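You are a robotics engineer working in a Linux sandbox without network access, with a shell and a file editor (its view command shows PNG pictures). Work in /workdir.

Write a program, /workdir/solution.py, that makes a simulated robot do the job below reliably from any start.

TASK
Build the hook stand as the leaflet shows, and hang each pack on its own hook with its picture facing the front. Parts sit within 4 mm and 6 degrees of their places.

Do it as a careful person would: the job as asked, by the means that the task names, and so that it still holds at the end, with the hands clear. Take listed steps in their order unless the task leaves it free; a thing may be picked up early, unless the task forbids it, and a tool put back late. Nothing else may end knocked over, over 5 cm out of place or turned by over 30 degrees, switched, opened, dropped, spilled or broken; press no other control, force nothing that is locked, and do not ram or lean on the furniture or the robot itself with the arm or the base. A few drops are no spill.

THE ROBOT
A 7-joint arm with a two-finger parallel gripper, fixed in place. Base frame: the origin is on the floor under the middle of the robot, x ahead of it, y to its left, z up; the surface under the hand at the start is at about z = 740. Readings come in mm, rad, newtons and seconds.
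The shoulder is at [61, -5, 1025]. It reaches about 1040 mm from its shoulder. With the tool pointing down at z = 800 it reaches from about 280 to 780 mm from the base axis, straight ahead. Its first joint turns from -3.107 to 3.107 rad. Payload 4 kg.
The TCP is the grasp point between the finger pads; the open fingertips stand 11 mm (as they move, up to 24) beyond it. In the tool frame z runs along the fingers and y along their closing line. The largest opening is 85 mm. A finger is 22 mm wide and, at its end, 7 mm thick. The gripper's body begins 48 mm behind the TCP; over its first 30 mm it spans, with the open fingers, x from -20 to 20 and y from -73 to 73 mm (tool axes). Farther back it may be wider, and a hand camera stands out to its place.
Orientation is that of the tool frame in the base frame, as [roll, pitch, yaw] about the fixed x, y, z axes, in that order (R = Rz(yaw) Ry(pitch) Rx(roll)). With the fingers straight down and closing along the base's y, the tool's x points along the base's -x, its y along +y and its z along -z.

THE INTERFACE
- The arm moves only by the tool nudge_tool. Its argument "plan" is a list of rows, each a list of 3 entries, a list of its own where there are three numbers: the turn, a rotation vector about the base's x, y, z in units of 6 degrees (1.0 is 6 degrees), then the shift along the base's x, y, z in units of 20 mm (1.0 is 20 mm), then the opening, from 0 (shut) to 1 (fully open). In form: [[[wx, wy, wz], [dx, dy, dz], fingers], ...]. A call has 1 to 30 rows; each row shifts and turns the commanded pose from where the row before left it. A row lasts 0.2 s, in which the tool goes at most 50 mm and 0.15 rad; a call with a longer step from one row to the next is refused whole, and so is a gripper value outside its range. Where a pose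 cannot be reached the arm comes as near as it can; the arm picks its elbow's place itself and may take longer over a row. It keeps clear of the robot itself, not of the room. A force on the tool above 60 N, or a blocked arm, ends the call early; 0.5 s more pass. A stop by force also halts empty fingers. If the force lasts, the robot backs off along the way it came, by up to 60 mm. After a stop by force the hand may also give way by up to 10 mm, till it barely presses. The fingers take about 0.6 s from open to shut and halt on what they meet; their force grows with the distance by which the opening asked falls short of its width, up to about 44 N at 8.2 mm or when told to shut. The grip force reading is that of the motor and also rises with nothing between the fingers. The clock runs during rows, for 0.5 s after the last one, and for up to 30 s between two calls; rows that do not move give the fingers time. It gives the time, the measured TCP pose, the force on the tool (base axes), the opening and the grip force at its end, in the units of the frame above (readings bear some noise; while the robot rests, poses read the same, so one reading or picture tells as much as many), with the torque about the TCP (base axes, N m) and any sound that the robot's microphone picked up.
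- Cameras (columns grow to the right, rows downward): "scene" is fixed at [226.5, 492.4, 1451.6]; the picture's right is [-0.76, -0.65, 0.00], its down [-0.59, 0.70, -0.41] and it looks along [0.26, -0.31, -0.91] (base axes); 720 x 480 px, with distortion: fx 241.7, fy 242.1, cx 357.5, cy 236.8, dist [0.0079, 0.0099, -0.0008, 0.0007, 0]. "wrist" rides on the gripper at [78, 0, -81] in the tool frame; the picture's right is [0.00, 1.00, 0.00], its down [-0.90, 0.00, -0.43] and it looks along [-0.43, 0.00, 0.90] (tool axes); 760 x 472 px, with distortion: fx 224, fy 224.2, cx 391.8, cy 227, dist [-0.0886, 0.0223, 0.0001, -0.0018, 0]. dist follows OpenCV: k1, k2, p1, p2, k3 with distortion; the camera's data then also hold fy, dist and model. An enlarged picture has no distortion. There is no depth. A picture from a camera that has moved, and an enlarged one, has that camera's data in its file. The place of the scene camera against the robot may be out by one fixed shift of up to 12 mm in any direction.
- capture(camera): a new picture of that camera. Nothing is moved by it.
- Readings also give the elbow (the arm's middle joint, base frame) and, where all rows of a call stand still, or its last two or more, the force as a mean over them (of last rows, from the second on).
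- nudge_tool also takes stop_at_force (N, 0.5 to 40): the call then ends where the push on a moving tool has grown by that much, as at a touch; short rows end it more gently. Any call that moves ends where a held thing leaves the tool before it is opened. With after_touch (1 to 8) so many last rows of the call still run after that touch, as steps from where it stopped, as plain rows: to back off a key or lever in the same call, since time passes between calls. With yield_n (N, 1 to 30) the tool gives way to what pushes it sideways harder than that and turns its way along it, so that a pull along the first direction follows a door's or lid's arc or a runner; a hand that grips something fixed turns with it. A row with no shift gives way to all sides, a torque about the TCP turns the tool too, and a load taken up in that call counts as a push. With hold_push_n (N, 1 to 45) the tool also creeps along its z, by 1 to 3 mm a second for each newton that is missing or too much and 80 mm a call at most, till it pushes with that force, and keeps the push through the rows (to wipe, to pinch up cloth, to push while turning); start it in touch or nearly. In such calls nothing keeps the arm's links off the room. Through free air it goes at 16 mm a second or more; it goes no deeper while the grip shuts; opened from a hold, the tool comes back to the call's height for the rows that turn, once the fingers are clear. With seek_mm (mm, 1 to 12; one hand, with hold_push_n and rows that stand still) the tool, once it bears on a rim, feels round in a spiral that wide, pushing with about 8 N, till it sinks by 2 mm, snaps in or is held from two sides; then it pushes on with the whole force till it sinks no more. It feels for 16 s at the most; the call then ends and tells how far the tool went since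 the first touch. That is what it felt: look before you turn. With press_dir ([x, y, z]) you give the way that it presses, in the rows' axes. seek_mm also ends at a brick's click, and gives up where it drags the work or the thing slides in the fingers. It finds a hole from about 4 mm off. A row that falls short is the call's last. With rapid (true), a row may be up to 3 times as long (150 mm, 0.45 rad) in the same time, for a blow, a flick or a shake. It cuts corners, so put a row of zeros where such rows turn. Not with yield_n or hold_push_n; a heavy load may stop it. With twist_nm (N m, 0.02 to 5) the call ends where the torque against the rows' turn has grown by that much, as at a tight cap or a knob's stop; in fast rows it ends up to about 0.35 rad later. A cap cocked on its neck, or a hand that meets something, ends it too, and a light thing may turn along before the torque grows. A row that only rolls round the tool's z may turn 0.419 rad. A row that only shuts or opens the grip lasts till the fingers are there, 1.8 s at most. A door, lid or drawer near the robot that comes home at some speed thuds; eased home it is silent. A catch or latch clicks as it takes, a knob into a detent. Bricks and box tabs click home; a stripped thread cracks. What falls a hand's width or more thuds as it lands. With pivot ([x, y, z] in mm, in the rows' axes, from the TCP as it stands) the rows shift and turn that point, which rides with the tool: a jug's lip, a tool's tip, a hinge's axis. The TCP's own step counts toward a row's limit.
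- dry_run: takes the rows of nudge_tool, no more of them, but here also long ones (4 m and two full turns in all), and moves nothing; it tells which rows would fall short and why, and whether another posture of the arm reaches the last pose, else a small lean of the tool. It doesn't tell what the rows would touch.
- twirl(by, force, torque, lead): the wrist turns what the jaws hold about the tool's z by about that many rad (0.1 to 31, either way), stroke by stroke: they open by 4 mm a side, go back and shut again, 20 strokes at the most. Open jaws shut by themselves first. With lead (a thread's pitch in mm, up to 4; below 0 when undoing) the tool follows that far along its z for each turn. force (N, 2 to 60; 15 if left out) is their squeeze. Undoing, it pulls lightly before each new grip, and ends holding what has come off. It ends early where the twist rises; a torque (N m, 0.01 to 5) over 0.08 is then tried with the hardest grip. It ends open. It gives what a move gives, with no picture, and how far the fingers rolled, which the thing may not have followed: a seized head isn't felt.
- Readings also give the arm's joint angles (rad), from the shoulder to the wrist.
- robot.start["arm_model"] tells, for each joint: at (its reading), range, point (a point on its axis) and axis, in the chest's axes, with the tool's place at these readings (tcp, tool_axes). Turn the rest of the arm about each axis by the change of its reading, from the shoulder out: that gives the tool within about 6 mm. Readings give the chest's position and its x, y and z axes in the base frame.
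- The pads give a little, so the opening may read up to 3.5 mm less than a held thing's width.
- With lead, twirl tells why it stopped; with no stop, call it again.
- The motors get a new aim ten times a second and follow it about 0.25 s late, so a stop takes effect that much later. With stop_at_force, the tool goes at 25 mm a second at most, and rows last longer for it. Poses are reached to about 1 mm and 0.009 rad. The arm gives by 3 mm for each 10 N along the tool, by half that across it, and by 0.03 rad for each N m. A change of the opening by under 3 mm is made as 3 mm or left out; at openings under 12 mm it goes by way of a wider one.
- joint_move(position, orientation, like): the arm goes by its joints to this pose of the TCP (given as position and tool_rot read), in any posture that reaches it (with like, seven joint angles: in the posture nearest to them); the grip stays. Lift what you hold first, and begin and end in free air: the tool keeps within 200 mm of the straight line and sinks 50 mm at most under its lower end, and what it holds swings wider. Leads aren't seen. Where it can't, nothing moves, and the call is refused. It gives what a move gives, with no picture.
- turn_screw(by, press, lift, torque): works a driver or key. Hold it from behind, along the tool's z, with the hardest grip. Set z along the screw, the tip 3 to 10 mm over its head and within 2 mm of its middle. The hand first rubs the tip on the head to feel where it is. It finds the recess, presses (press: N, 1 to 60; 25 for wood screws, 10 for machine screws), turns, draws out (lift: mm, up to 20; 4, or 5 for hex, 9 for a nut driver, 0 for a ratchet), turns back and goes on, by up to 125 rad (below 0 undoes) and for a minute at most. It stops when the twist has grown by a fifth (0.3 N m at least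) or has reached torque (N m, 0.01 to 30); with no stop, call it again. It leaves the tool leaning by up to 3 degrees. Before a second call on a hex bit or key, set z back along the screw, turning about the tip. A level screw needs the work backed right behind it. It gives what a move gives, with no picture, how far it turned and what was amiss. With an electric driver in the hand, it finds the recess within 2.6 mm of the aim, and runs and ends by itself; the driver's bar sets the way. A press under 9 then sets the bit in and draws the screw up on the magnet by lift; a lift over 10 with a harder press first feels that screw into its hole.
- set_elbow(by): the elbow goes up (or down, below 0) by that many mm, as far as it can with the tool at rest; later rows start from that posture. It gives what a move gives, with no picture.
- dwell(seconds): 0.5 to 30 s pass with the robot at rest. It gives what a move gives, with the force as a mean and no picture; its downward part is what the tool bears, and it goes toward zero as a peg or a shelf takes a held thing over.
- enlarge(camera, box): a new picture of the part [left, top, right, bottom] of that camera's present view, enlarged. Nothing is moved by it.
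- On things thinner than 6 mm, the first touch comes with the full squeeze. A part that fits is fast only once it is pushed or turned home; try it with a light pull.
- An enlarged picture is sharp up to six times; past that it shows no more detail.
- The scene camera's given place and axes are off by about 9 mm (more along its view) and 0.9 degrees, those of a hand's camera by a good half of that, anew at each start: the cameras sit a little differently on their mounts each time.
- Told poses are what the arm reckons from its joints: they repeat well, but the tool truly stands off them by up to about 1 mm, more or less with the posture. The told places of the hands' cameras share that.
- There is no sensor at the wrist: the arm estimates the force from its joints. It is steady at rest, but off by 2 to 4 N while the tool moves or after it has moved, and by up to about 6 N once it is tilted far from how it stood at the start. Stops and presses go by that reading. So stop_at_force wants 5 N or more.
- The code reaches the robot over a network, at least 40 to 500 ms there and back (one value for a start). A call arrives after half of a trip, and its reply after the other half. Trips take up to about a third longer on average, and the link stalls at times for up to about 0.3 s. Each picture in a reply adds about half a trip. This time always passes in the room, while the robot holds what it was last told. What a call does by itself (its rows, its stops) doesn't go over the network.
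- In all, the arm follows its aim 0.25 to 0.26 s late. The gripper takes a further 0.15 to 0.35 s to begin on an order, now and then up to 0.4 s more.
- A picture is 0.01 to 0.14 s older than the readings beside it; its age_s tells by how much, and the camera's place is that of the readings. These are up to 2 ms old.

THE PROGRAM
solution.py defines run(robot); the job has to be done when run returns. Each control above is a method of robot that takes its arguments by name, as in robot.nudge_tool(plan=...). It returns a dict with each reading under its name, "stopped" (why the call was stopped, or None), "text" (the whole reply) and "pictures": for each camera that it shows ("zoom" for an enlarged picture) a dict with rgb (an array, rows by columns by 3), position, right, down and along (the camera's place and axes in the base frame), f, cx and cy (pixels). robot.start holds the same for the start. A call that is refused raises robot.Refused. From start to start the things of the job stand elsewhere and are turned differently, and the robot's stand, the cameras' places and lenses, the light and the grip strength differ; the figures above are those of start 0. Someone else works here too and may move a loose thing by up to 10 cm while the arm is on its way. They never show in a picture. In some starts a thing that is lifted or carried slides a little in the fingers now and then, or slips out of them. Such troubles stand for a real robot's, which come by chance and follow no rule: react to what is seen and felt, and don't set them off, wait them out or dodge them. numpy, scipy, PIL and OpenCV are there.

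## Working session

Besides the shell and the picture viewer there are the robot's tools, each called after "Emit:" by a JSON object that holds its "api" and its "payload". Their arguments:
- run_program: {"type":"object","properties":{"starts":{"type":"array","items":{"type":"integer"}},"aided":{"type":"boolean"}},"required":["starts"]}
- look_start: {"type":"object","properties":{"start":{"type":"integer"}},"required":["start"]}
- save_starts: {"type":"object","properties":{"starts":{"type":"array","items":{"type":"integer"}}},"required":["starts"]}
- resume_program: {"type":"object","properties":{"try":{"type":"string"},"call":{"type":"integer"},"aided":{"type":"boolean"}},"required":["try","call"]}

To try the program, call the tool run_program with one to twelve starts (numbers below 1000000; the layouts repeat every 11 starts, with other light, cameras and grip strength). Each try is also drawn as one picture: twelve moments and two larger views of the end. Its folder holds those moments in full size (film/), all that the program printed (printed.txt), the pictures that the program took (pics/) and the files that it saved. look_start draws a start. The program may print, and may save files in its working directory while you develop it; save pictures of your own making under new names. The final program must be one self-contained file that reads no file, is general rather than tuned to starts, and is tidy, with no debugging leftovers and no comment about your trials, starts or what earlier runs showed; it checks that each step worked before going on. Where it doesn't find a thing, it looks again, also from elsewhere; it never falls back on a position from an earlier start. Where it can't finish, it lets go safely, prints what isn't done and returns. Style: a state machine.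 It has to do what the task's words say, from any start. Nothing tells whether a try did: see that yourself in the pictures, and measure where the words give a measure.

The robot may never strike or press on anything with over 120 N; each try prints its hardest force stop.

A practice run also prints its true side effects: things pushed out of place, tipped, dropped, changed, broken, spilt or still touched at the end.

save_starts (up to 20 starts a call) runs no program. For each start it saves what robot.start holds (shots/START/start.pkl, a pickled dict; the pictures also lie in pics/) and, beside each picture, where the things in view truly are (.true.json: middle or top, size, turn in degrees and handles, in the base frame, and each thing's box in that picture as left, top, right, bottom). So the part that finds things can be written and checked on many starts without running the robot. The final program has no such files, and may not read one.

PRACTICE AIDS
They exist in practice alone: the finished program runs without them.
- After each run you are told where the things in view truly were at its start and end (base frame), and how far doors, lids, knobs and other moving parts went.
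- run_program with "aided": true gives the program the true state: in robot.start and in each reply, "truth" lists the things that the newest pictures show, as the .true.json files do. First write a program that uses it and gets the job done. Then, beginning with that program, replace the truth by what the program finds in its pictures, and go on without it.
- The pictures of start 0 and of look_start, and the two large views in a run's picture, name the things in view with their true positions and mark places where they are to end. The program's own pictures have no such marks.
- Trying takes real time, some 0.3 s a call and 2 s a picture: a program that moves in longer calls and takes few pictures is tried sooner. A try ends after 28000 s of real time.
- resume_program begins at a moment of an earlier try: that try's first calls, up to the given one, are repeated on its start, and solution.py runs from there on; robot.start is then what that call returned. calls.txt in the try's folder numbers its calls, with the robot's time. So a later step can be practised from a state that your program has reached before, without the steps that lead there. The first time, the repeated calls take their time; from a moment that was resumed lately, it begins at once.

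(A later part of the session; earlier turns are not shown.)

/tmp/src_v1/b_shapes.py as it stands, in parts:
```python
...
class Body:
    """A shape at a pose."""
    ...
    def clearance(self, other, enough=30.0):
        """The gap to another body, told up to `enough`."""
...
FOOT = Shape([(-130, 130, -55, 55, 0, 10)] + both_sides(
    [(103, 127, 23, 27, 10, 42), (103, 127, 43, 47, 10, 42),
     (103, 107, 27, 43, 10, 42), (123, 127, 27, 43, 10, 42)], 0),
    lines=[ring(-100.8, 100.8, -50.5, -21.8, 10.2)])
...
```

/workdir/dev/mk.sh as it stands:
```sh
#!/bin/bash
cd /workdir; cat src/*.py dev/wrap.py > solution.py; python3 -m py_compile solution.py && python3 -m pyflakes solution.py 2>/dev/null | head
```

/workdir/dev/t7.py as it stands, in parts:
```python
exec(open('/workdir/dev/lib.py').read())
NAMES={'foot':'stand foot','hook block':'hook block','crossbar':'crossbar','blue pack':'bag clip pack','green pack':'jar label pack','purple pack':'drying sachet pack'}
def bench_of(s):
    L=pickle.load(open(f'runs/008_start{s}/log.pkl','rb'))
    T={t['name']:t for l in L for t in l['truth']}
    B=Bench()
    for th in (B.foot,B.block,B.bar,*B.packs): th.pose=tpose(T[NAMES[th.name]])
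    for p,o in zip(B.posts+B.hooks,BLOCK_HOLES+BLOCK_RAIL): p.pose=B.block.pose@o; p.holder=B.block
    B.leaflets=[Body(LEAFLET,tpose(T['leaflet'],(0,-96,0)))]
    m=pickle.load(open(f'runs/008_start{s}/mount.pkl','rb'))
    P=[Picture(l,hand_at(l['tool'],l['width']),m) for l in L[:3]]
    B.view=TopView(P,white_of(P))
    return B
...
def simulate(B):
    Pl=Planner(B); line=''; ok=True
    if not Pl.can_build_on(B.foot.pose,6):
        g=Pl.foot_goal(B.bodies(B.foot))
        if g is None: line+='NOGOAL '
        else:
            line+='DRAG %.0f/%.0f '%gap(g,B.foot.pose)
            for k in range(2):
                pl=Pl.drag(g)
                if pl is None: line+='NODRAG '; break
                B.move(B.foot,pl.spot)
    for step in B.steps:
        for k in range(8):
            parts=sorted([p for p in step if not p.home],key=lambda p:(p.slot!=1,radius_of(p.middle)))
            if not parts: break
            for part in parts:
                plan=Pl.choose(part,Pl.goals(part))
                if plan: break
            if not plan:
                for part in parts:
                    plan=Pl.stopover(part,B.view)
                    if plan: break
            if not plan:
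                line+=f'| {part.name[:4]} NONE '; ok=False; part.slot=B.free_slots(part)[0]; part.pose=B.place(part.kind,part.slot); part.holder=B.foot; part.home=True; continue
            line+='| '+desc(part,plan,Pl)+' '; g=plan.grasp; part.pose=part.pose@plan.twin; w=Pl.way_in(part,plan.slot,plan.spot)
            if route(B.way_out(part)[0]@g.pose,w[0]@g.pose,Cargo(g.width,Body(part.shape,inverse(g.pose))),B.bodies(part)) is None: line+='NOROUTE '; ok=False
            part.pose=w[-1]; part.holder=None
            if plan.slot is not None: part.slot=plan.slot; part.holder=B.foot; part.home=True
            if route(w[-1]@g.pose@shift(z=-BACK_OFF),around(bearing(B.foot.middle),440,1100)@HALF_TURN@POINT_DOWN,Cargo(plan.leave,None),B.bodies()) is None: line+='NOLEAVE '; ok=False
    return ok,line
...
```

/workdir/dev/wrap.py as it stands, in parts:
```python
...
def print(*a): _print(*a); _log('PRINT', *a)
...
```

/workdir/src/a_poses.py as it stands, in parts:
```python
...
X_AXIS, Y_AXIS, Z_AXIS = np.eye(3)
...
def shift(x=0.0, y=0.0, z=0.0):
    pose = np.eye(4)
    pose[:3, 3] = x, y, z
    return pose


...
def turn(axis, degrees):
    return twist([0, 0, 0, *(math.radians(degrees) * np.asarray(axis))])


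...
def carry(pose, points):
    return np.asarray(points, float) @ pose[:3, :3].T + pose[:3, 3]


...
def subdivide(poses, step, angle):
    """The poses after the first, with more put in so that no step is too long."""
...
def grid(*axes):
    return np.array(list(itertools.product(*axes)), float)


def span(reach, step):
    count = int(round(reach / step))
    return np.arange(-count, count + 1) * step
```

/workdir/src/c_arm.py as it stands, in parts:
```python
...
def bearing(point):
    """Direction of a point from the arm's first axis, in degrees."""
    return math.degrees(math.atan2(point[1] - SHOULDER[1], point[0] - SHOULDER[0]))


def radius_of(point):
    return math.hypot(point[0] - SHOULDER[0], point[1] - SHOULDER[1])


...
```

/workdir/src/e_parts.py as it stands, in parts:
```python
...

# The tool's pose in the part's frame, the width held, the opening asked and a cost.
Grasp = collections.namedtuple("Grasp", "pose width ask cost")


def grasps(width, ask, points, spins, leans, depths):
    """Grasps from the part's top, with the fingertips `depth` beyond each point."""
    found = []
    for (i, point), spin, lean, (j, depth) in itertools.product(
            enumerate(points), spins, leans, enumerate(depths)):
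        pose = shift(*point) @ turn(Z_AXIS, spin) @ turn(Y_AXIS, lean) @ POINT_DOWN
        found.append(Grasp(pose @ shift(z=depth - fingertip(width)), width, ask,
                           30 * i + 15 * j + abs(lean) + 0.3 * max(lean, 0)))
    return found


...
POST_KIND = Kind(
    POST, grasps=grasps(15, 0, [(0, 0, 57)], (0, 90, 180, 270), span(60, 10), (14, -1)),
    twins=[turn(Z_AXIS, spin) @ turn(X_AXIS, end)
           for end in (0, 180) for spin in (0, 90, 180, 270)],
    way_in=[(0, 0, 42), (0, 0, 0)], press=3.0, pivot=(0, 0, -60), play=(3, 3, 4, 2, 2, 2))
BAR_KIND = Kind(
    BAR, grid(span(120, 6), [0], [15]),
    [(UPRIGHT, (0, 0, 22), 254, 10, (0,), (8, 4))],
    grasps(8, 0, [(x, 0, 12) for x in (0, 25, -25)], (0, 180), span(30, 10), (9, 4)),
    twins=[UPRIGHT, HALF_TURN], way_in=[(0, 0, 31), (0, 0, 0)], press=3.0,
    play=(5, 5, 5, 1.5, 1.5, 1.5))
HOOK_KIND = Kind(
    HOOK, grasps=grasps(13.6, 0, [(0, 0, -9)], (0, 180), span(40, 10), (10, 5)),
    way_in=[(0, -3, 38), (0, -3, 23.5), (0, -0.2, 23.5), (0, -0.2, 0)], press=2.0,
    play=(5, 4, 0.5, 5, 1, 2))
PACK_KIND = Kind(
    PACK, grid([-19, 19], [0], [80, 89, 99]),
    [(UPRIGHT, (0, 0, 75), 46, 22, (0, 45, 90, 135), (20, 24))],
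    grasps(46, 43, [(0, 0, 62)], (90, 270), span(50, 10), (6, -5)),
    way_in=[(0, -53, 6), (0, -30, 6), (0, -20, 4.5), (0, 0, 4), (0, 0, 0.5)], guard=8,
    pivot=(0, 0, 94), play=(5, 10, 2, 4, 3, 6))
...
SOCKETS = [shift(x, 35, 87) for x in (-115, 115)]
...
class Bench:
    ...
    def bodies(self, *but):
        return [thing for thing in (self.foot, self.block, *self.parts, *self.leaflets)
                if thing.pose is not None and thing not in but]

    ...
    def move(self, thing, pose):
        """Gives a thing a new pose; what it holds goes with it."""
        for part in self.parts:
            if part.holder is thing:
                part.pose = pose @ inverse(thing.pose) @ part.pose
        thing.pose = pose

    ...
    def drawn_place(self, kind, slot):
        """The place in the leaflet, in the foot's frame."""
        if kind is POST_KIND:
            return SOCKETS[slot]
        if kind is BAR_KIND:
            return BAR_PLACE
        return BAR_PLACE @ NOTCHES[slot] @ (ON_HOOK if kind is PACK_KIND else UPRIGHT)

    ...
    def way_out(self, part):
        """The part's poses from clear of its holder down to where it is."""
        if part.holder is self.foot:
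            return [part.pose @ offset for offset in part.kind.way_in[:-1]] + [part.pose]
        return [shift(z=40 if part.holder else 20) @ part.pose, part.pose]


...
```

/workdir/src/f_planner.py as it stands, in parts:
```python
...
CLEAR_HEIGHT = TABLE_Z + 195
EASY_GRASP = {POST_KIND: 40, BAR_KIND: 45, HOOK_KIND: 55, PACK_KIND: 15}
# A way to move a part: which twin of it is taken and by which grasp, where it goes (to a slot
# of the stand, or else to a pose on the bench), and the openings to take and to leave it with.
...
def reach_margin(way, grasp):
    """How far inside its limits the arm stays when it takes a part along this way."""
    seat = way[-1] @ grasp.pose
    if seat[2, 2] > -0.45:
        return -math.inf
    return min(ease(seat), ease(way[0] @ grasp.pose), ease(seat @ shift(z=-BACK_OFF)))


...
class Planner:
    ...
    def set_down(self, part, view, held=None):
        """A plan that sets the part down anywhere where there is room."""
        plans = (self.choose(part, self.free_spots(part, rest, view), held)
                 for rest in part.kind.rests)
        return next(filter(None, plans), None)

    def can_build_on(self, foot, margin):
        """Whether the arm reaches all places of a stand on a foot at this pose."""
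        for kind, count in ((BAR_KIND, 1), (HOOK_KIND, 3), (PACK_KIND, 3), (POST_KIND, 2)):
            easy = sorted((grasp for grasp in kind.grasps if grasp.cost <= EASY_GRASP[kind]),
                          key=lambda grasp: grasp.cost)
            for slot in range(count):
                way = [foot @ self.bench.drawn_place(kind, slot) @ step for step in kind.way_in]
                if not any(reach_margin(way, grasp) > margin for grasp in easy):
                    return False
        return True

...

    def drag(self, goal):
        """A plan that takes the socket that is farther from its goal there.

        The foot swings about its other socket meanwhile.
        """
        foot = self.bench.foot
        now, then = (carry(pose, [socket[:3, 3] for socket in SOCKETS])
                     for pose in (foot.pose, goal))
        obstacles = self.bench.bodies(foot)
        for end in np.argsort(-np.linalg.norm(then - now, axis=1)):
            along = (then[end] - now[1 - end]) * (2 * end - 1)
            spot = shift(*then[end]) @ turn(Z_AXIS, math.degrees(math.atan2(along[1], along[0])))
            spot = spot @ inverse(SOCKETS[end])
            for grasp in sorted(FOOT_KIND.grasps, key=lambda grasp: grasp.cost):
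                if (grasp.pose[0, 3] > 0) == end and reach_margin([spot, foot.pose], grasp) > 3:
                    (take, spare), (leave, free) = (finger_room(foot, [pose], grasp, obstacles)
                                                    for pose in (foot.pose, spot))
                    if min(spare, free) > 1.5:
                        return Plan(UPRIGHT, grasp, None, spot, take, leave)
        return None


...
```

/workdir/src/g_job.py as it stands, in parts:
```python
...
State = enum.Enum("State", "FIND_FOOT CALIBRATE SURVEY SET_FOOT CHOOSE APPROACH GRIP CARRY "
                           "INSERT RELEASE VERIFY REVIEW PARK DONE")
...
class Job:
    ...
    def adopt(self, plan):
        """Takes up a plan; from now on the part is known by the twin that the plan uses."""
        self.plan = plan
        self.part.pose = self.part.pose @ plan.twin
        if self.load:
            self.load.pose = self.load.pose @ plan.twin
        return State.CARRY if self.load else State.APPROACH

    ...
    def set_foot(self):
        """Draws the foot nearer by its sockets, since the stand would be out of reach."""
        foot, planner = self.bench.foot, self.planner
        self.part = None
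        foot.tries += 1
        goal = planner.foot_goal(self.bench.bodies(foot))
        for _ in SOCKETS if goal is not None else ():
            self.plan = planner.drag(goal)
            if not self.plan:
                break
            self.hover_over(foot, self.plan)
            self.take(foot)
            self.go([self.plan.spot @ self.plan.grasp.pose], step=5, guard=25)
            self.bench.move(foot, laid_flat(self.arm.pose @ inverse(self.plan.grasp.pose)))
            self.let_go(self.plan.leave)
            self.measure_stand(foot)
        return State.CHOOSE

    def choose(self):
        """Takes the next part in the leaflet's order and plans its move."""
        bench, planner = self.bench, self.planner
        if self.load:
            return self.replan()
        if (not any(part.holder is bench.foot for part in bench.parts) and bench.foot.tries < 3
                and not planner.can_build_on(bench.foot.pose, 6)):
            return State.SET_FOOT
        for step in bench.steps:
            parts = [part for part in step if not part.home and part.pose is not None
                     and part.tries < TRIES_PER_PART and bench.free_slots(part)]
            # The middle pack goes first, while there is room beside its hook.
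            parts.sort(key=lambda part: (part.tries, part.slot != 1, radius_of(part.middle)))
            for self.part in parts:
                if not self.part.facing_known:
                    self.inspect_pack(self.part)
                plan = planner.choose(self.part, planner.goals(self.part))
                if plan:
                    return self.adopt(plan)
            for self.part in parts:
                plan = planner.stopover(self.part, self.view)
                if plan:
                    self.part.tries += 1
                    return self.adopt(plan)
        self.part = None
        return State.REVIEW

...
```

```bash
cd /workdir; cat > dev/plan_view.py <<'E'
exec(open('/workdir/dev/lib.py').read())
import json
ims=[]
for s in range(11):
    L=pickle.load(open(f'runs/008_start{s}/log.pkl','rb'))
    T={t['name']:t for l in L for t in l['truth']}
    im=np.full((470,470,3),255,np.uint8); sc=0.36
    ft=T['stand foot']; b=bearing(ft['centre']); R=turn(Z_AXIS,-b)
    def px(p):
        q=carry(R,np.array([p[0]-60,p[1],0])); return (int(235-q[1]*sc),int(440-q[0]*sc))
    for r in (400,600,700,800): cv2.circle(im,(235,440),int(r*sc),(220,220,220),1)
    for n,t in T.items():
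        P=shift(*t['centre'])@turn(Z_AXIS,t['yaw']); sx,sy=t['size'][:2]
        pts=np.array([px(p) for p in carry(P,[(-sx/2,-sy/2,0),(sx/2,-sy/2,0),(sx/2,sy/2,0),(-sx/2,sy/2,0)])])
        cv2.polylines(im,[pts],True,(0,0,0),1); cv2.line(im,tuple(pts[0]),tuple(pts[1]),(0,0,255),2)
        cv2.putText(im,n[:6],px(t['centre']),0,0.33,(200,0,0),1)
    cv2.putText(im,f'{s} r{radius_of(ft["centre"]):.0f} b{b:.0f}',(5,20),0,0.6,(0,0,0),1)
    ims.append(im[60:400])
ims.append(ims[0]*0)
cv2.imwrite('v/layouts.png',np.vstack([np.hstack(ims[i:i+4]) for i in range(0,12,4)]))
print(T.keys()); print(T['stand foot'])
E
python3 dev/plan_view.py; timeout 500 python3 dev/t7.py
```

```text
dict_keys(['stand foot', 'square post', 'crossbar', 'loop hook', 'bag clip pack', 'jar label pack', 'drying sachet pack', 'sale flash', 'hook block', 'leaflet'])
{'name': 'stand foot', 'centre': [324.0, 491.0, 761.0], 'size': [260.0, 110.0, 42.0], 'yaw': -42.0, 'tilt': 0, 'foot_top_z': [740.0, 782.0]}
0 | po0 l-0 c0 o22/22 e79/67 | po1 l-0 c0 o22/22 e89/83 | cr0 l-0 c0 o22/22 e17/73 | ho0 l-10 c10 o22/22 e46/50 | ho1 l-0 c0 o22/22 e30/73 | ho2 l-0 c0 o22/22 e42/76 | gr1 l-0 c0 o22/22 e51/68 | bl0 l-0 c15 o22/22 e71/77 | pu2 l-0 c15 o22/22 e89/68  2.5
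1 DRAG 6/16 | po1 l10 c13 o22/22 e84/76 | po0 l20 c26 o22/22 e63/60 | cr0 l-30 c45 o22/22 e64/29 | ho2 l-0 c0 o22/22 e53/1 | ho1 l10 c13 o22/22 e32/3 | ho0 l20 c26 o22/22 e10/8 | gr1 l-20 c20 o22/22 e18/30 | pu2 l-0 c15 o22/22 e82/44 | bl0 l10 c28 o22/8 e68/66  1.5
2 | po0 l10 c13 o22/22 e62/41 | po1 l20 c26 o22/22 e71/32 | cr0 l-0 c0 o22/22 e33/39 | ho0 l-0 c0 o22/22 e62/28 | ho1 l-0 c0 o22/22 e78/39 | ho2 l-0 c0 o22/22 e71/42 | pu2 l10 c13 o22/22 e57/49 | bl0 l-0 c0 o22/22 e20/71 | gr_SPOT l-50 c50 o14/22 e25/64 | gr1 l-0 c15 o22/8 e54/71  10.1
3 | po0 l-0 c0 o22/22 e60/49 | po1 l10 c13 o22/22 e69/51 | cr0 l-0 c0 o22/22 e32/57 | ho0 l-0 c0 o22/22 e47/50 | ho1 l-0 c0 o22/22 e61/56 | ho2 l-0 c0 o22/22 e77/56 | pu2 l-0 c0 o22/22 e54/9 | bl0 l-0 c0 o22/22 e84/2 | gr_SPOT l-0 c0 o22/22 e66/58 | gr1 l-0 c15 o22/8 e61/7  12.0
4 | po0 l10 c13 o22/22 e83/30 | po1 l10 c13 o22/22 e37/49 | cr0 l-0 c0 o22/22 e78/60 | ho2 l-0 c0 o22/22 e53/77 | ho1 l-0 c0 o22/22 e68/59 | ho0 l10 c13 o22/22 e48/65 | gr1 l10 c13 o22/22 e67/56 | pu2 l-30 c30 o22/8 e47/43 | bl_SPOT l-30 c30 o22/22 e31/83 | bl0 l-0 c15 o22/22 e61/6  14.7
5 | po1 l-0 c0 o22/22 e89/66 | po0 l-10 c10 o22/22 e88/21 | cr0 l-0 c0 o22/22 e32/25 | ho2 l-0 c0 o22/22 e30/55 | ho1 l-0 c0 o22/22 e41/24 | ho0 l-10 c10 o22/22 e24/25 | gr1 l-0 c0 o22/22 e19/37 | bl0 l-0 c15 o22/22 e80/26 | pu2 l-0 c15 o22/22 e83/75  1.3
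6 | po1 l-0 c0 o22/22 e85/60 | po0 l-10 c10 o22/22 e46/38 | cr0 l-0 c0 o22/22 e33/28 | ho1 l-0 c0 o22/22 e38/28 | ho2 l-0 c0 o22/22 e52/46 | ho0 l10 c13 o22/22 e31/29 | gr1 l-10 c10 o22/22 e63/24 | bl0 l-0 c15 o22/22 e89/27 | pu2 l-0 c15 o22/22 e64/73  1.3
7 | po0 l-0 c0 o22/22 e70/37 | po1 l10 c13 o22/22 e79/66 | cr0 l-0 c0 o22/22 e45/58 | ho0 l-0 c0 o22/22 e45/44 | ho1 l-0 c0 o22/22 e59/57 | ho2 l-0 c0 o22/22 e75/61 | pu2 l-0 c0 o22/22 e21/24 | gr_SPOT l-10 c10 o22/22 e27/48 | gr1 l-0 c15 o22/8 e48/13 | blue NONE  22.3
8 | po0 l-0 c0 o22/22 e81/78 | po1 l10 c13 o22/22 e87/75 | cr0 l-0 c0 o22/22 e56/66 | ho0 l-0 c0 o22/22 e40/70 | ho1 l-0 c0 o22/22 e54/65 | ho2 l-0 c0 o22/22 e70/56 | pu2 l-0 c0 o22/22 e32/17 | bl0 l-10 c10 o22/22 e29/7 | gr_SPOT l-30 c30 o22/22 e34/78 | gr1 l-0 c15 o22/8 e54/39  9.5
9 | po1 l10 c13 o22/22 e70/62 | po0 l-20 c20 o22/22 e40/36 | cr0 l-30 c45 o22/22 e59/19 | ho1 l-40 c55 o22/22 e20/30 | ho0 l40 c52 o22/22 e20/30 | ho2 l-20 c20 o22/22 e17/11 | gr1 l-30 c30 o22/8 e48/12 | pu2 l-0 c15 o22/22 e89/28 | bl0 l-10 c25 o22/8 e16/32  1.6
10 | po0 l-0 c0 o22/22 e87/52 | po1 l-0 c0 o22/22 e93/73 | cr0 l-0 c0 o22/22 e23/64 | ho0 l-0 c0 o22/22 e24/57 | ho1 l-0 c0 o22/22 e36/63 | ho2 l-0 c0 o22/22 e49/66 | gr1 l-0 c0 o22/22 e65/75 | pu2 l-0 c15 o22/22 e79/75 | bl0 l-0 c15 o22/22 e82/77  1.5
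```

View /workdir/v/layouts.png

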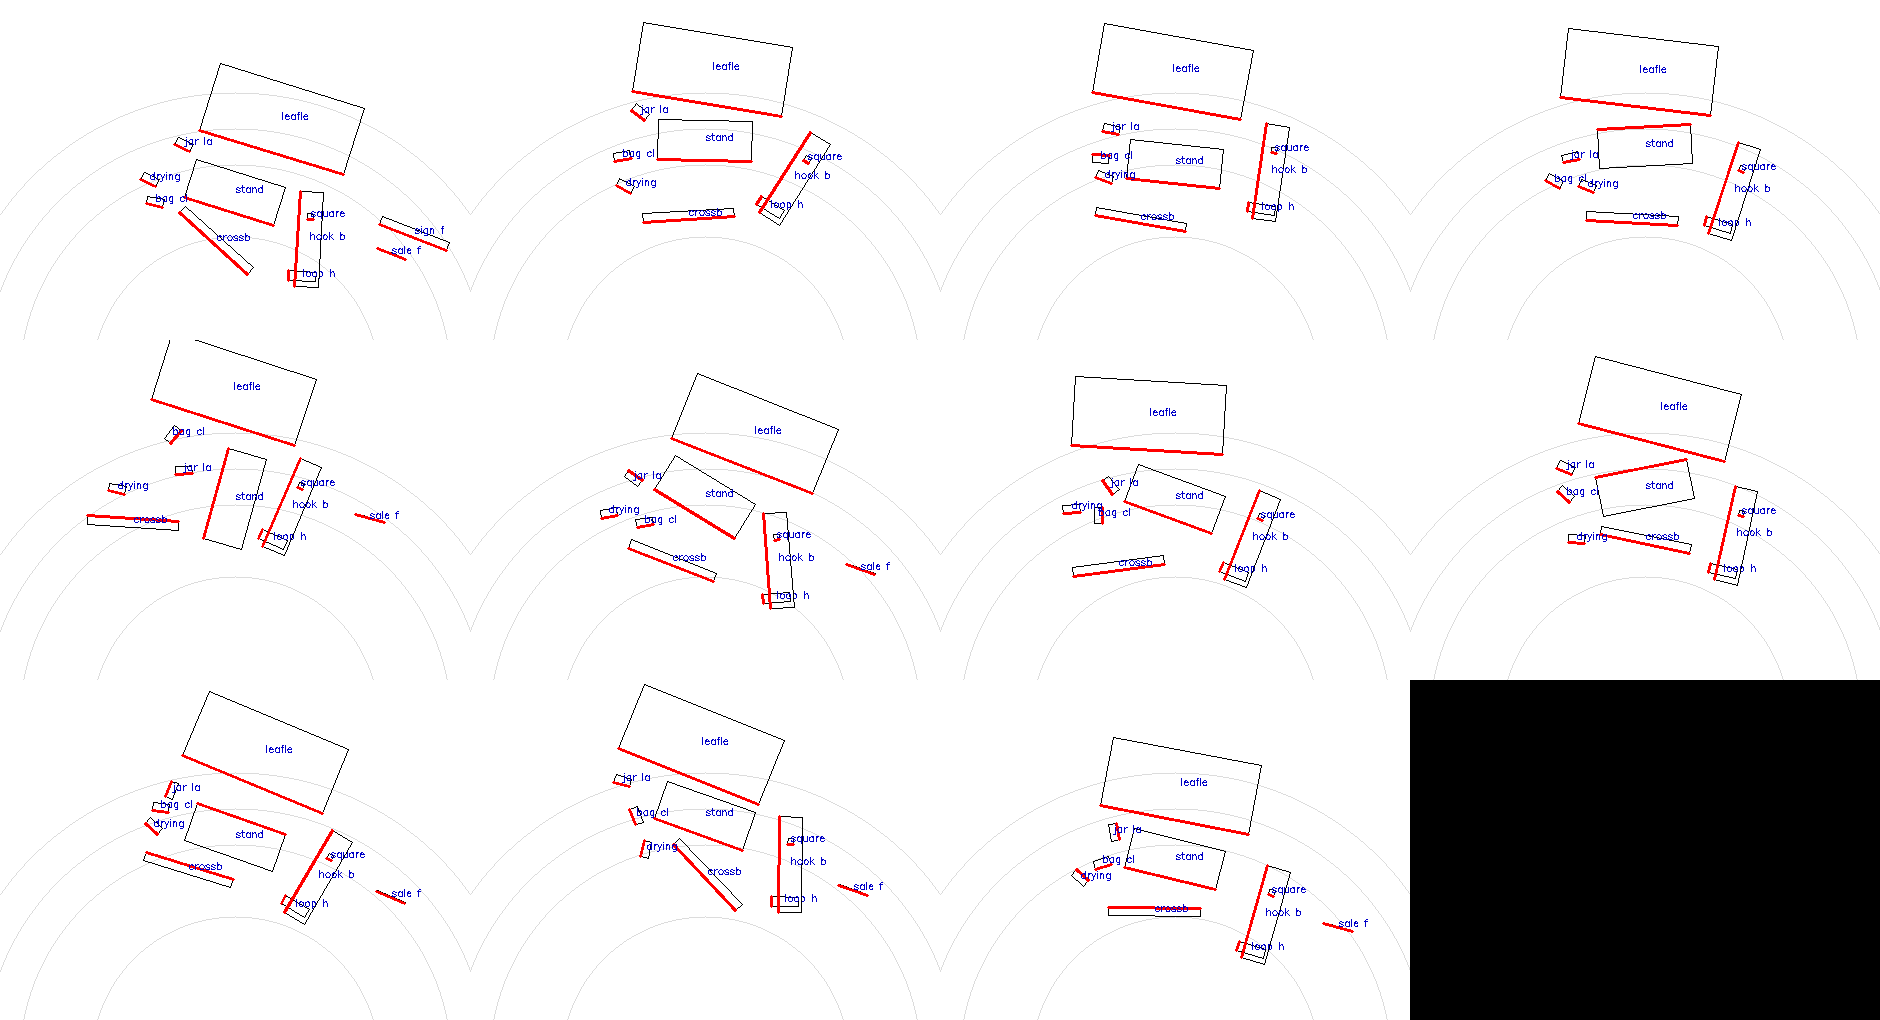

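```bash
cd /workdir; python3 - <<'E'
import re
p='src/f_planner.py'; s=open(p).read()
s=s.replace('''EASY_GRASP = {POST_KIND: 40, BAR_KIND: 45, HOOK_KIND: 55, PACK_KIND: 15}
''','''# Leans of the hand (degrees) for which there is room at the stand.
EASY_LEAN = {POST_KIND: 30, BAR_KIND: 30, HOOK_KIND: 40, PACK_KIND: 0}
''')
a=s.index('    def can_build_on'); b=s.index('    def drag')
s=s[:a]+'''    def easy_grasps(self, parts):
        """Grasps of these parts that leave room at the stand and, on the block, can be had."""
        part = parts[0]
        easy = [grasp for grasp in part.kind.grasps if abs(grasp.lean) <= EASY_LEAN[part.kind]]
        if part.holder:
            easy = [grasp for grasp in easy
                    if any(reach_margin([pose @ twin for pose in self.bench.way_out(part)], grasp) > 3
                           for twin in part.kind.twins)]
        return sorted(easy, key=lambda grasp: grasp.cost)

    def reach_test(self):
        """A test of whether the arm reaches all places of a stand on a foot at some pose."""
        places = []
        for step in self.bench.steps[::-1]:
            kind, easy = step[0].kind, self.easy_grasps(step)
            places += [([self.bench.drawn_place(kind, slot) @ offset for offset in kind.way_in], easy)
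                       for slot in range(len(step)) if easy]

        def test(foot, margin):
            return all(any(reach_margin([foot @ way[0], foot @ way[-1]], grasp) > margin
                           for grasp in easy) for way, easy in places)
        return test

    def foot_goal(self, obstacles):
        """The nearest free pose of the foot at which the whole stand is well within reach."""
        foot, in_reach = self.bench.foot, self.reach_test()
        moves = sorted(grid(np.arange(6, 121, 6), span(60, 20), span(16, 4)),
                       key=lambda move: move[0] + abs(move[1]) / 20 + 2 * abs(move[2]))
        for margin, (distance, aside, spin) in itertools.product((18, 8), moves):
            back = -distance * turn(Z_AXIS, bearing(foot.middle) + aside)[:3, 0]
            goal = shift(*back) @ foot.pose @ turn(Z_AXIS, spin)
            if in_reach(goal, margin) and not self.in_the_way(goal, obstacles):
                return goal
        return None

    def in_the_way(self, goal, obstacles):
        """The obstacles that the foot would brush on its way to this pose."""
        foot = self.bench.foot
        sweep = [Body(FOOT, pose) for pose in subdivide([foot.pose, goal], 15, 6)]
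        return [other for other in obstacles
                if min(body.clearance(other, 6) for body in sweep) < foot.clearance(other, 6) - 0.5]

'''+s[b:]
open(p,'w').write(s)
p='src/e_parts.py'; s=open(p).read()
s=s.replace('''# The tool's pose in the part's frame, the width held, the opening asked and a cost.
Grasp = collections.namedtuple("Grasp", "pose width ask cost")''','''# The tool's pose in the part's frame, the width held, the opening asked, the lean and a cost.
Grasp = collections.namedtuple("Grasp", "pose width ask lean cost")''')
s=s.replace("width, ask,\n                           30 * i","width, ask, lean,\n                           30 * i")
open(p,'w').write(s)
p='src/g_job.py'; s=open(p).read()
s=s.replace("not planner.can_build_on(bench.foot.pose, 6)","not planner.reach_test()(bench.foot.pose, 6)")
s=s.replace('''        goal = planner.foot_goal(self.bench.bodies(foot))
        for _ in SOCKETS''','''        others, loose = self.bench.bodies(foot), [self.bench.bar, *self.bench.packs]
        goal = planner.foot_goal(others)
        if goal is None:
            return self.clear_way(planner.foot_goal(self.bench.bodies(foot, *loose)), others)
        for _ in SOCKETS''').replace("for _ in SOCKETS if goal is not None else ():","for _ in SOCKETS:")
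s=s.replace('''    def choose(self):
        """Takes the next''','''    def clear_way(self, goal, others):
        """Plans to set aside a part that keeps the foot from this goal."""
        for self.part in self.planner.in_the_way(goal, others) if goal is not None else ():
            plan = self.planner.set_down(self.part, self.view)
            if plan:
                return self.adopt(plan)
        return State.CHOOSE

    def choose(self):
        """Takes the next''')
open(p,'w').write(s)
p='dev/t7.py'; s=open(p).read()
s=s.replace("not Pl.can_build_on(B.foot.pose,6)","not Pl.reach_test()(B.foot.pose,6)")
open(p,'w').write(s)
E
timeout 550 python3 dev/t7.py
```

```text
0 | po0 l-0 c0 o22/22 e79/67 | po1 l-0 c0 o22/22 e89/83 | cr0 l-0 c0 o22/22 e17/73 | ho0 l-10 c10 o22/22 e46/50 | ho1 l-0 c0 o22/22 e30/73 | ho2 l-0 c0 o22/22 e42/76 | gr1 l-0 c0 o22/22 e51/68 | bl0 l-0 c15 o22/22 e71/77 | pu2 l-0 c15 o22/22 e89/68  2.4
1 DRAG 24/12 | po0 l10 c13 o22/22 e84/34 | po1 l10 c13 o22/22 e38/84 | cr0 l-20 c35 o22/22 e49/24 | ho2 l-0 c0 o22/22 e53/13 | ho1 l10 c13 o22/22 e32/15 | ho0 l10 c13 o22/22 e48/3 | gr1 l20 c26 o22/22 e18/27 | pu2 l-0 c15 o22/22 e82/56 | bl0 l-0 c15 o22/22 e54/25  1.6
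2 | po0 l10 c13 o22/22 e62/41 | po1 l20 c26 o22/22 e71/32 | cr0 l-0 c0 o22/22 e33/39 | ho0 l-0 c0 o22/22 e62/28 | ho1 l-0 c0 o22/22 e78/39 | ho2 l-0 c0 o22/22 e71/42 | pu2 l10 c13 o22/22 e57/49 | bl0 l-0 c0 o22/22 e20/71 | gr_SPOT l-50 c50 o14/22 e25/64 | gr1 l-0 c15 o22/8 e54/71  10.3
3 DRAG 18/0 | po0 l-0 c0 o22/22 e60/62 | po1 l10 c13 o22/22 e69/59 | cr0 l-0 c0 o22/22 e32/62 | ho0 l-0 c0 o22/22 e47/59 | ho1 l-0 c0 o22/22 e61/62 | ho2 l-0 c0 o22/22 e77/62 | pu2 l-0 c0 o22/22 e54/27 | bl0 l-0 c0 o22/22 e84/20 | gr_SPOT l-0 c0 o22/22 e66/58 | gr1 l-0 c15 o22/8 e61/25  8.6
4 | po0 l10 c13 o22/22 e83/30 | po1 l10 c13 o22/22 e37/49 | cr0 l-0 c0 o22/22 e78/60 | ho2 l-0 c0 o22/22 e53/77 | ho1 l-0 c0 o22/22 e68/59 | ho0 l10 c13 o22/22 e48/65 | gr1 l10 c13 o22/22 e67/56 | pu2 l-30 c30 o22/8 e47/43 | bl_SPOT l-30 c30 o22/22 e31/83 | bl0 l-0 c15 o22/22 e61/6  15.3
5 | po1 l-0 c0 o22/22 e89/66 | po0 l-10 c10 o22/22 e88/21 | cr0 l-0 c0 o22/22 e32/25 | ho2 l-0 c0 o22/22 e30/55 | ho1 l-0 c0 o22/22 e41/24 | ho0 l-10 c10 o22/22 e24/25 | gr1 l-0 c0 o22/22 e19/37 | bl0 l-0 c15 o22/22 e80/26 | pu2 l-0 c15 o22/22 e83/75  1.4
6 | po1 l-0 c0 o22/22 e85/60 | po0 l-10 c10 o22/22 e46/38 | cr0 l-0 c0 o22/22 e33/28 | ho1 l-0 c0 o22/22 e38/28 | ho2 l-0 c0 o22/22 e52/46 | ho0 l10 c13 o22/22 e31/29 | gr1 l-10 c10 o22/22 e63/24 | bl0 l-0 c15 o22/22 e89/27 | pu2 l-0 c15 o22/22 e64/73  1.5
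7 DRAG 24/0 | po0 l-0 c0 o22/22 e70/56 | po1 l10 c13 o22/22 e79/73 | cr0 l-0 c0 o22/22 e45/65 | ho0 l-0 c0 o22/22 e45/58 | ho1 l-0 c0 o22/22 e59/64 | ho2 l-0 c0 o22/22 e75/67 | pu2 l-0 c0 o22/22 e21/47 | bl0 l-0 c0 o22/22 e54/20 | gr_SPOT l-10 c10 o22/22 e27/48 | gr1 l-0 c15 o22/8 e48/35  8.9
8 | po0 l-0 c0 o22/22 e81/78 | po1 l10 c13 o22/22 e87/75 | cr0 l-0 c0 o22/22 e56/66 | ho0 l-0 c0 o22/22 e40/70 | ho1 l-0 c0 o22/22 e54/65 | ho2 l-0 c0 o22/22 e70/56 | pu2 l-0 c0 o22/22 e32/17 | bl0 l-10 c10 o22/22 e29/7 | gr_SPOT l-30 c30 o22/22 e34/78 | gr1 l-0 c15 o22/8 e54/39  9.6
9 DRAG 42/0 | po1 l-0 c0 o22/22 e52/24 | po0 l-20 c20 o22/22 e40/42 | cr0 l-20 c35 o22/22 e88/28 | ho2 l-10 c10 o22/22 e24/23 | ho1 l-10 c10 o22/22 e35/14 | ho0 l-20 c20 o22/22 e17/19 | gr1 l-20 c20 o22/22 e5/31 | pu2 l-0 c15 o22/22 e89/55 | bl0 l-10 c25 o22/8 e16/29  1.7
10 | po0 l-0 c0 o22/22 e87/52 | po1 l-0 c0 o22/22 e93/73 | cr0 l-0 c0 o22/22 e23/64 | ho0 l-0 c0 o22/22 e24/57 | ho1 l-0 c0 o22/22 e36/63 | ho2 l-0 c0 o22/22 e49/66 | gr1 l-0 c0 o22/22 e65/75 | pu2 l-0 c15 o22/22 e79/75 | bl0 l-0 c15 o22/22 e82/77  1.5
```

```bash
cd /workdir; python3 - <<'E'
p='src/f_planner.py'; s=open(p).read()
a=s.index('        part = parts[0]\n        easy'); b=s.index('        return sorted(easy')
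s=s[:a]+'''        kind = parts[0].kind
        easy = [grasp for grasp in kind.grasps if abs(grasp.lean) <= EASY_LEAN[kind]]
        for way in [self.bench.way_out(part) for part in parts if part.holder]:
            ways = [[pose @ twin for pose in way] for twin in kind.twins]
            easy = [grasp for grasp in easy if any(reach_margin(way, grasp) > 3 for way in ways)]
'''+s[b:]
open(p,'w').write(s)
E
cat > /tmp/t.py <<'E'
__name__='x'
exec(open('/workdir/dev/t7.py').read())
for s in (1,9):
    t0=time.time(); ok,line=simulate(bench_of(s)); print(s,line,round(time.time()-t0,1),flush=True)
E
python3 /tmp/t.py; dev/mk.sh
```

```text
1 DRAG 48/0 | po0 l10 c13 o22/22 e84/28 | po1 l10 c13 o22/22 e38/85 | cr0 l-0 c0 o22/22 e34/24 | ho1 l-0 c0 o22/22 e53/23 | ho2 l-0 c0 o22/22 e68/21 | ho0 l10 c13 o22/22 e48/25 | gr1 l20 c26 o22/22 e18/18 | pu2 l-0 c15 o22/22 e82/64 | bl0 l-0 c15 o22/22 e54/61  2.6
9 DRAG 42/0 | po1 l-0 c0 o22/22 e52/24 | po0 l-20 c20 o22/22 e40/42 | cr0 l-20 c35 o22/22 e88/28 | ho2 l-10 c10 o22/22 e24/23 | ho1 l-10 c10 o22/22 e35/14 | ho0 l-20 c20 o22/22 e17/19 | gr1 l-20 c20 o22/22 e5/31 | pu2 l-0 c15 o22/22 e89/55 | bl0 l-10 c25 o22/8 e16/29  1.8
```

Emit:
{"api": "run_program", "payload": {"starts": [0,1,6,7], "aided": true}}

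```text
start 0: the program crashed; ended at 48 s after 22 calls; force stops 0; side effects: none; picture: runs/012_start0/film.png
truly, at the start (base frame, mm): stand foot middle [270.0, 477.0, 761.0], turned -41.0 degrees; square post middle [457.0, 374.0, 823.0], turned -27.0 degrees; square post middle [435.0, 331.0, 823.0], turned -27.0 degrees; crossbar middle [169.0, 376.0, 752.0], turned -66.0 degrees; loop hook middle [399.0, 291.0, 771.0], turned -117.0 degrees; bag clip pack middle [57.0, 543.0, 792.0], turned -35.0 degrees; loop hook middle [373.0, 239.0, 771.0], turned -117.0 degrees; jar label pack middle [194.0, 655.0, 792.0], turned -50.0 degrees; loop hook middle [347.0, 188.0, 771.0], turned -117.0 degrees; drying sachet pack middle [68.0, 605.0, 792.0], turned -51.0 degrees; hook block middle [406.0, 274.0, 762.0], turned -117.0 degrees; sale flash middle [599.0, 146.0, 783.0], turned -45.0 degrees; top rail middle [567.0, 58.0, 751.0], turned -45.0 degrees; sign frame middle [680.0, 171.0, 799.0], turned -45.0 degrees; fitting block middle [652.0, 143.0, 749.0], turned -45.0 degrees; sign stem middle [670.0, 76.0, 781.0], turned 135.0 degrees
truly, at the end (base frame, mm): stand foot middle [270.0, 477.0, 761.0], turned -41.0 degrees; square post middle [457.0, 374.0, 823.0], turned -27.0 degrees; square post middle [435.0, 331.0, 823.0], turned -27.0 degrees; crossbar middle [169.0, 376.0, 752.0], turned -66.0 degrees; loop hook middle [399.0, 291.0, 771.0], turned -117.0 degrees; bag clip pack middle [57.0, 543.0, 792.0], turned -35.0 degrees; loop hook middle [373.0, 239.0, 771.0], turned -117.0 degrees; jar label pack middle [194.0, 655.0, 792.0], turned -50.0 degrees; loop hook middle [347.0, 188.0, 771.0], turned -117.0 degrees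; drying sachet pack middle [68.0, 605.0, 792.0], turned -51.0 degrees
Traceback (most recent call last):
  File "solution.py", line 1927, in run
    try: Job(_Spy(robot)).run()
         ~~~~~~~~~~~~~~~~~~~~^^
  File "solution.py", line 1391, in run
    state = getattr(self, state.name.lower())()
  File "solution.py", line 1909, in w
    r = fn(self)
  File "solution.py", line 1640, in survey
    things = [thing for thing in things if not self.find(thing)]
                                               ~~~~~~~~~^^^^^^^
  File "solution.py", line 1657, in find
    found = locate(thing, shift(*thing.middle), ON_BENCH, self.view.pictures,
  File "solution.py", line 697, in locate
    while np.prod([len(span(f, step * s)) for f, s in zip(freedom, scales)]) > 2500:
                       ~~~~^^^^^^^^^^^^^
  File "solution.py", line 111, in span
    count = int(round(reach / step))
                ~~~~~^^^^^^^^^^^^^^
TypeError: type numpy.ndarray doesn't define __round__ method

start 1: the program ran to its end; ended at 24 s after 14 calls; force stops 0; side effects: none; picture: runs/012_start1/film.png
truly, at the start (base frame, mm): stand foot middle [428.0, 554.0, 761.0], turned -35.0 degrees; square post middle [680.0, 372.0, 823.0], turned -66.0 degrees; square post middle [636.0, 353.0, 823.0], turned -66.0 degrees; crossbar middle [275.0, 406.0, 752.0], turned -30.0 degrees; loop hook middle [583.0, 344.0, 771.0], turned -156.0 degrees; bag clip pack middle [213.0, 645.0, 792.0], turned -24.0 degrees; loop hook middle [530.0, 321.0, 771.0], turned -156.0 degrees; jar label pack middle [322.0, 719.0, 792.0], turned -73.0 degrees; loop hook middle [477.0, 298.0, 771.0], turned -156.0 degrees; drying sachet pack middle [174.0, 572.0, 792.0], turned -63.0 degrees
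truly, at the end (base frame, mm): stand foot middle [428.0, 554.0, 761.0], turned -35.0 degrees; square post middle [680.0, 372.0, 823.0], turned -66.0 degrees; square post middle [636.0, 353.0, 823.0], turned -66.0 degrees; crossbar middle [275.0, 406.0, 752.0], turned -30.0 degrees; loop hook middle [583.0, 344.0, 771.0], turned -156.0 degrees; bag clip pack middle [213.0, 645.0, 792.0], turned -24.0 degrees; loop hook middle [530.0, 321.0, 771.0], turned -156.0 degrees; jar label pack middle [322.0, 719.0, 792.0], turned -73.0 degrees; loop hook middle [477.0, 298.0, 771.0], turned -156.0 degrees; drying sachet pack middle [174.0, 572.0, 792.0], turned -63.0 degrees
CALIBRATE: no free way
CALIBRATE: no free way
CALIBRATE: no free way
CALIBRATE: no free way
Not in place: post 1, post 2, crossbar, hook 1, hook 2, hook 3, blue pack, green pack, purple pack

start 6: the program crashed; ended at 49 s after 23 calls; force stops 0; side effects: none; picture: runs/012_start6/film.png
truly, at the start (base frame, mm): stand foot middle [434.0, 487.0, 761.0], turned -58.0 degrees; square post middle [633.0, 326.0, 823.0], turned -59.0 degrees; square post middle [592.0, 301.0, 823.0], turned -59.0 degrees; crossbar middle [197.0, 435.0, 752.0], turned -30.0 degrees; loop hook middle [540.0, 286.0, 771.0], turned -149.0 degrees; bag clip pack middle [238.0, 580.0, 792.0], turned 52.0 degrees; loop hook middle [491.0, 256.0, 771.0], turned -149.0 degrees; jar label pack middle [316.0, 626.0, 792.0], turned -90.0 degrees; loop hook middle [441.0, 226.0, 771.0], turned -149.0 degrees; drying sachet pack middle [189.0, 640.0, 792.0], turned -32.0 degrees; snack box middle [40.0, 684.0, 750.0], turned 48.0 degrees; yellow mailer right inner wall middle [-136.0, 650.0, 741.0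], turned to 0.0 degrees (shut 90.0, open 0.0)
truly, at the end (base frame, mm): stand foot middle [434.0, 487.0, 761.0], turned -58.0 degrees; square post middle [633.0, 326.0, 823.0], turned -59.0 degrees; square post middle [592.0, 301.0, 823.0], turned -59.0 degrees; crossbar middle [197.0, 435.0, 752.0], turned -30.0 degrees; loop hook middle [540.0, 286.0, 771.0], turned -149.0 degrees; bag clip pack middle [238.0, 580.0, 792.0], turned 52.0 degrees; loop hook middle [491.0, 256.0, 771.0], turned -149.0 degrees; jar label pack middle [316.0, 626.0, 792.0], turned -90.0 degrees; loop hook middle [441.0, 226.0, 771.0], turned -149.0 degrees; drying sachet pack middle [189.0, 640.0, 792.0], turned -32.0 degrees
truly, parts that move: yellow mailer right inner wall turns from 90 (shut) to 0 (open) degrees: 0 at the start, 0 to 0 on the way, 0 at the end
Traceback (most recent call last):
  File "solution.py", line 1927, in run
    try: Job(_Spy(robot)).run()
         ~~~~~~~~~~~~~~~~~~~~^^
  File "solution.py", line 1391, in run
    state = getattr(self, state.name.lower())()
  File "solution.py", line 1909, in w
    r = fn(self)
  File "solution.py", line 1640, in survey
    things = [thing for thing in things if not self.find(thing)]
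                                               ~~~~~~~~~^^^^^^^
  File "solution.py", line 1657, in find
    found = locate(thing, shift(*thing.middle), ON_BENCH, self.view.pictures,
  File "solution.py", line 697, in locate
    while np.prod([len(span(f, step * s)) for f, s in zip(freedom, scales)]) > 2500:
                       ~~~~^^^^^^^^^^^^^
  File "solution.py", line 111, in span
    count = int(round(reach / step))
                ~~~~~^^^^^^^^^^^^^^
TypeError: type numpy.ndarray doesn't define __round__ method

start 7: the program ran to its end; ended at 19 s after 14 calls; force stops 0; side effects: none; picture: runs/012_start7/film.png
truly, at the start (base frame, mm): stand foot middle [395.0, 550.0, 761.0], turned 160.0 degrees; square post middle [621.0, 385.0, 823.0], turned -44.0 degrees; square post middle [587.0, 351.0, 823.0], turned -44.0 degrees; crossbar middle [322.0, 426.0, 752.0], turned -43.0 degrees; loop hook middle [541.0, 323.0, 771.0], turned -134.0 degrees; bag clip pack middle [199.0, 650.0, 792.0], turned -75.0 degrees; loop hook middle [501.0, 282.0, 771.0], turned -134.0 degrees; jar label pack middle [237.0, 712.0, 792.0], turned -56.0 degrees; loop hook middle [460.0, 240.0, 771.0], turned -134.0 degrees; drying sachet pack middle [159.0, 528.0, 792.0], turned -34.0 degrees; hook block middle [542.0, 305.0, 762.0], turned -134.0 degrees
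truly, at the end (base frame, mm): stand foot middle [395.0, 550.0, 761.0], turned 160.0 degrees; square post middle [621.0, 385.0, 823.0], turned -44.0 degrees; square post middle [587.0, 351.0, 823.0], turned -44.0 degrees; crossbar middle [322.0, 426.0, 752.0], turned -43.0 degrees; loop hook middle [541.0, 323.0, 771.0], turned -134.0 degrees; bag clip pack middle [199.0, 650.0, 792.0], turned -75.0 degrees; loop hook middle [501.0, 282.0, 771.0], turned -134.0 degrees; jar label pack middle [237.0, 712.0, 792.0], turned -56.0 degrees; loop hook middle [460.0, 240.0, 771.0], turned -134.0 degrees; drying sachet pack middle [159.0, 528.0, 792.0], turned -34.0 degrees
CALIBRATE: no free way
CALIBRATE: no free way
CALIBRATE: no free way
CALIBRATE: no free way
Not in place: post 1, post 2, crossbar, hook 1, hook 2, hook 3, blue pack, green pack, purple pack
```

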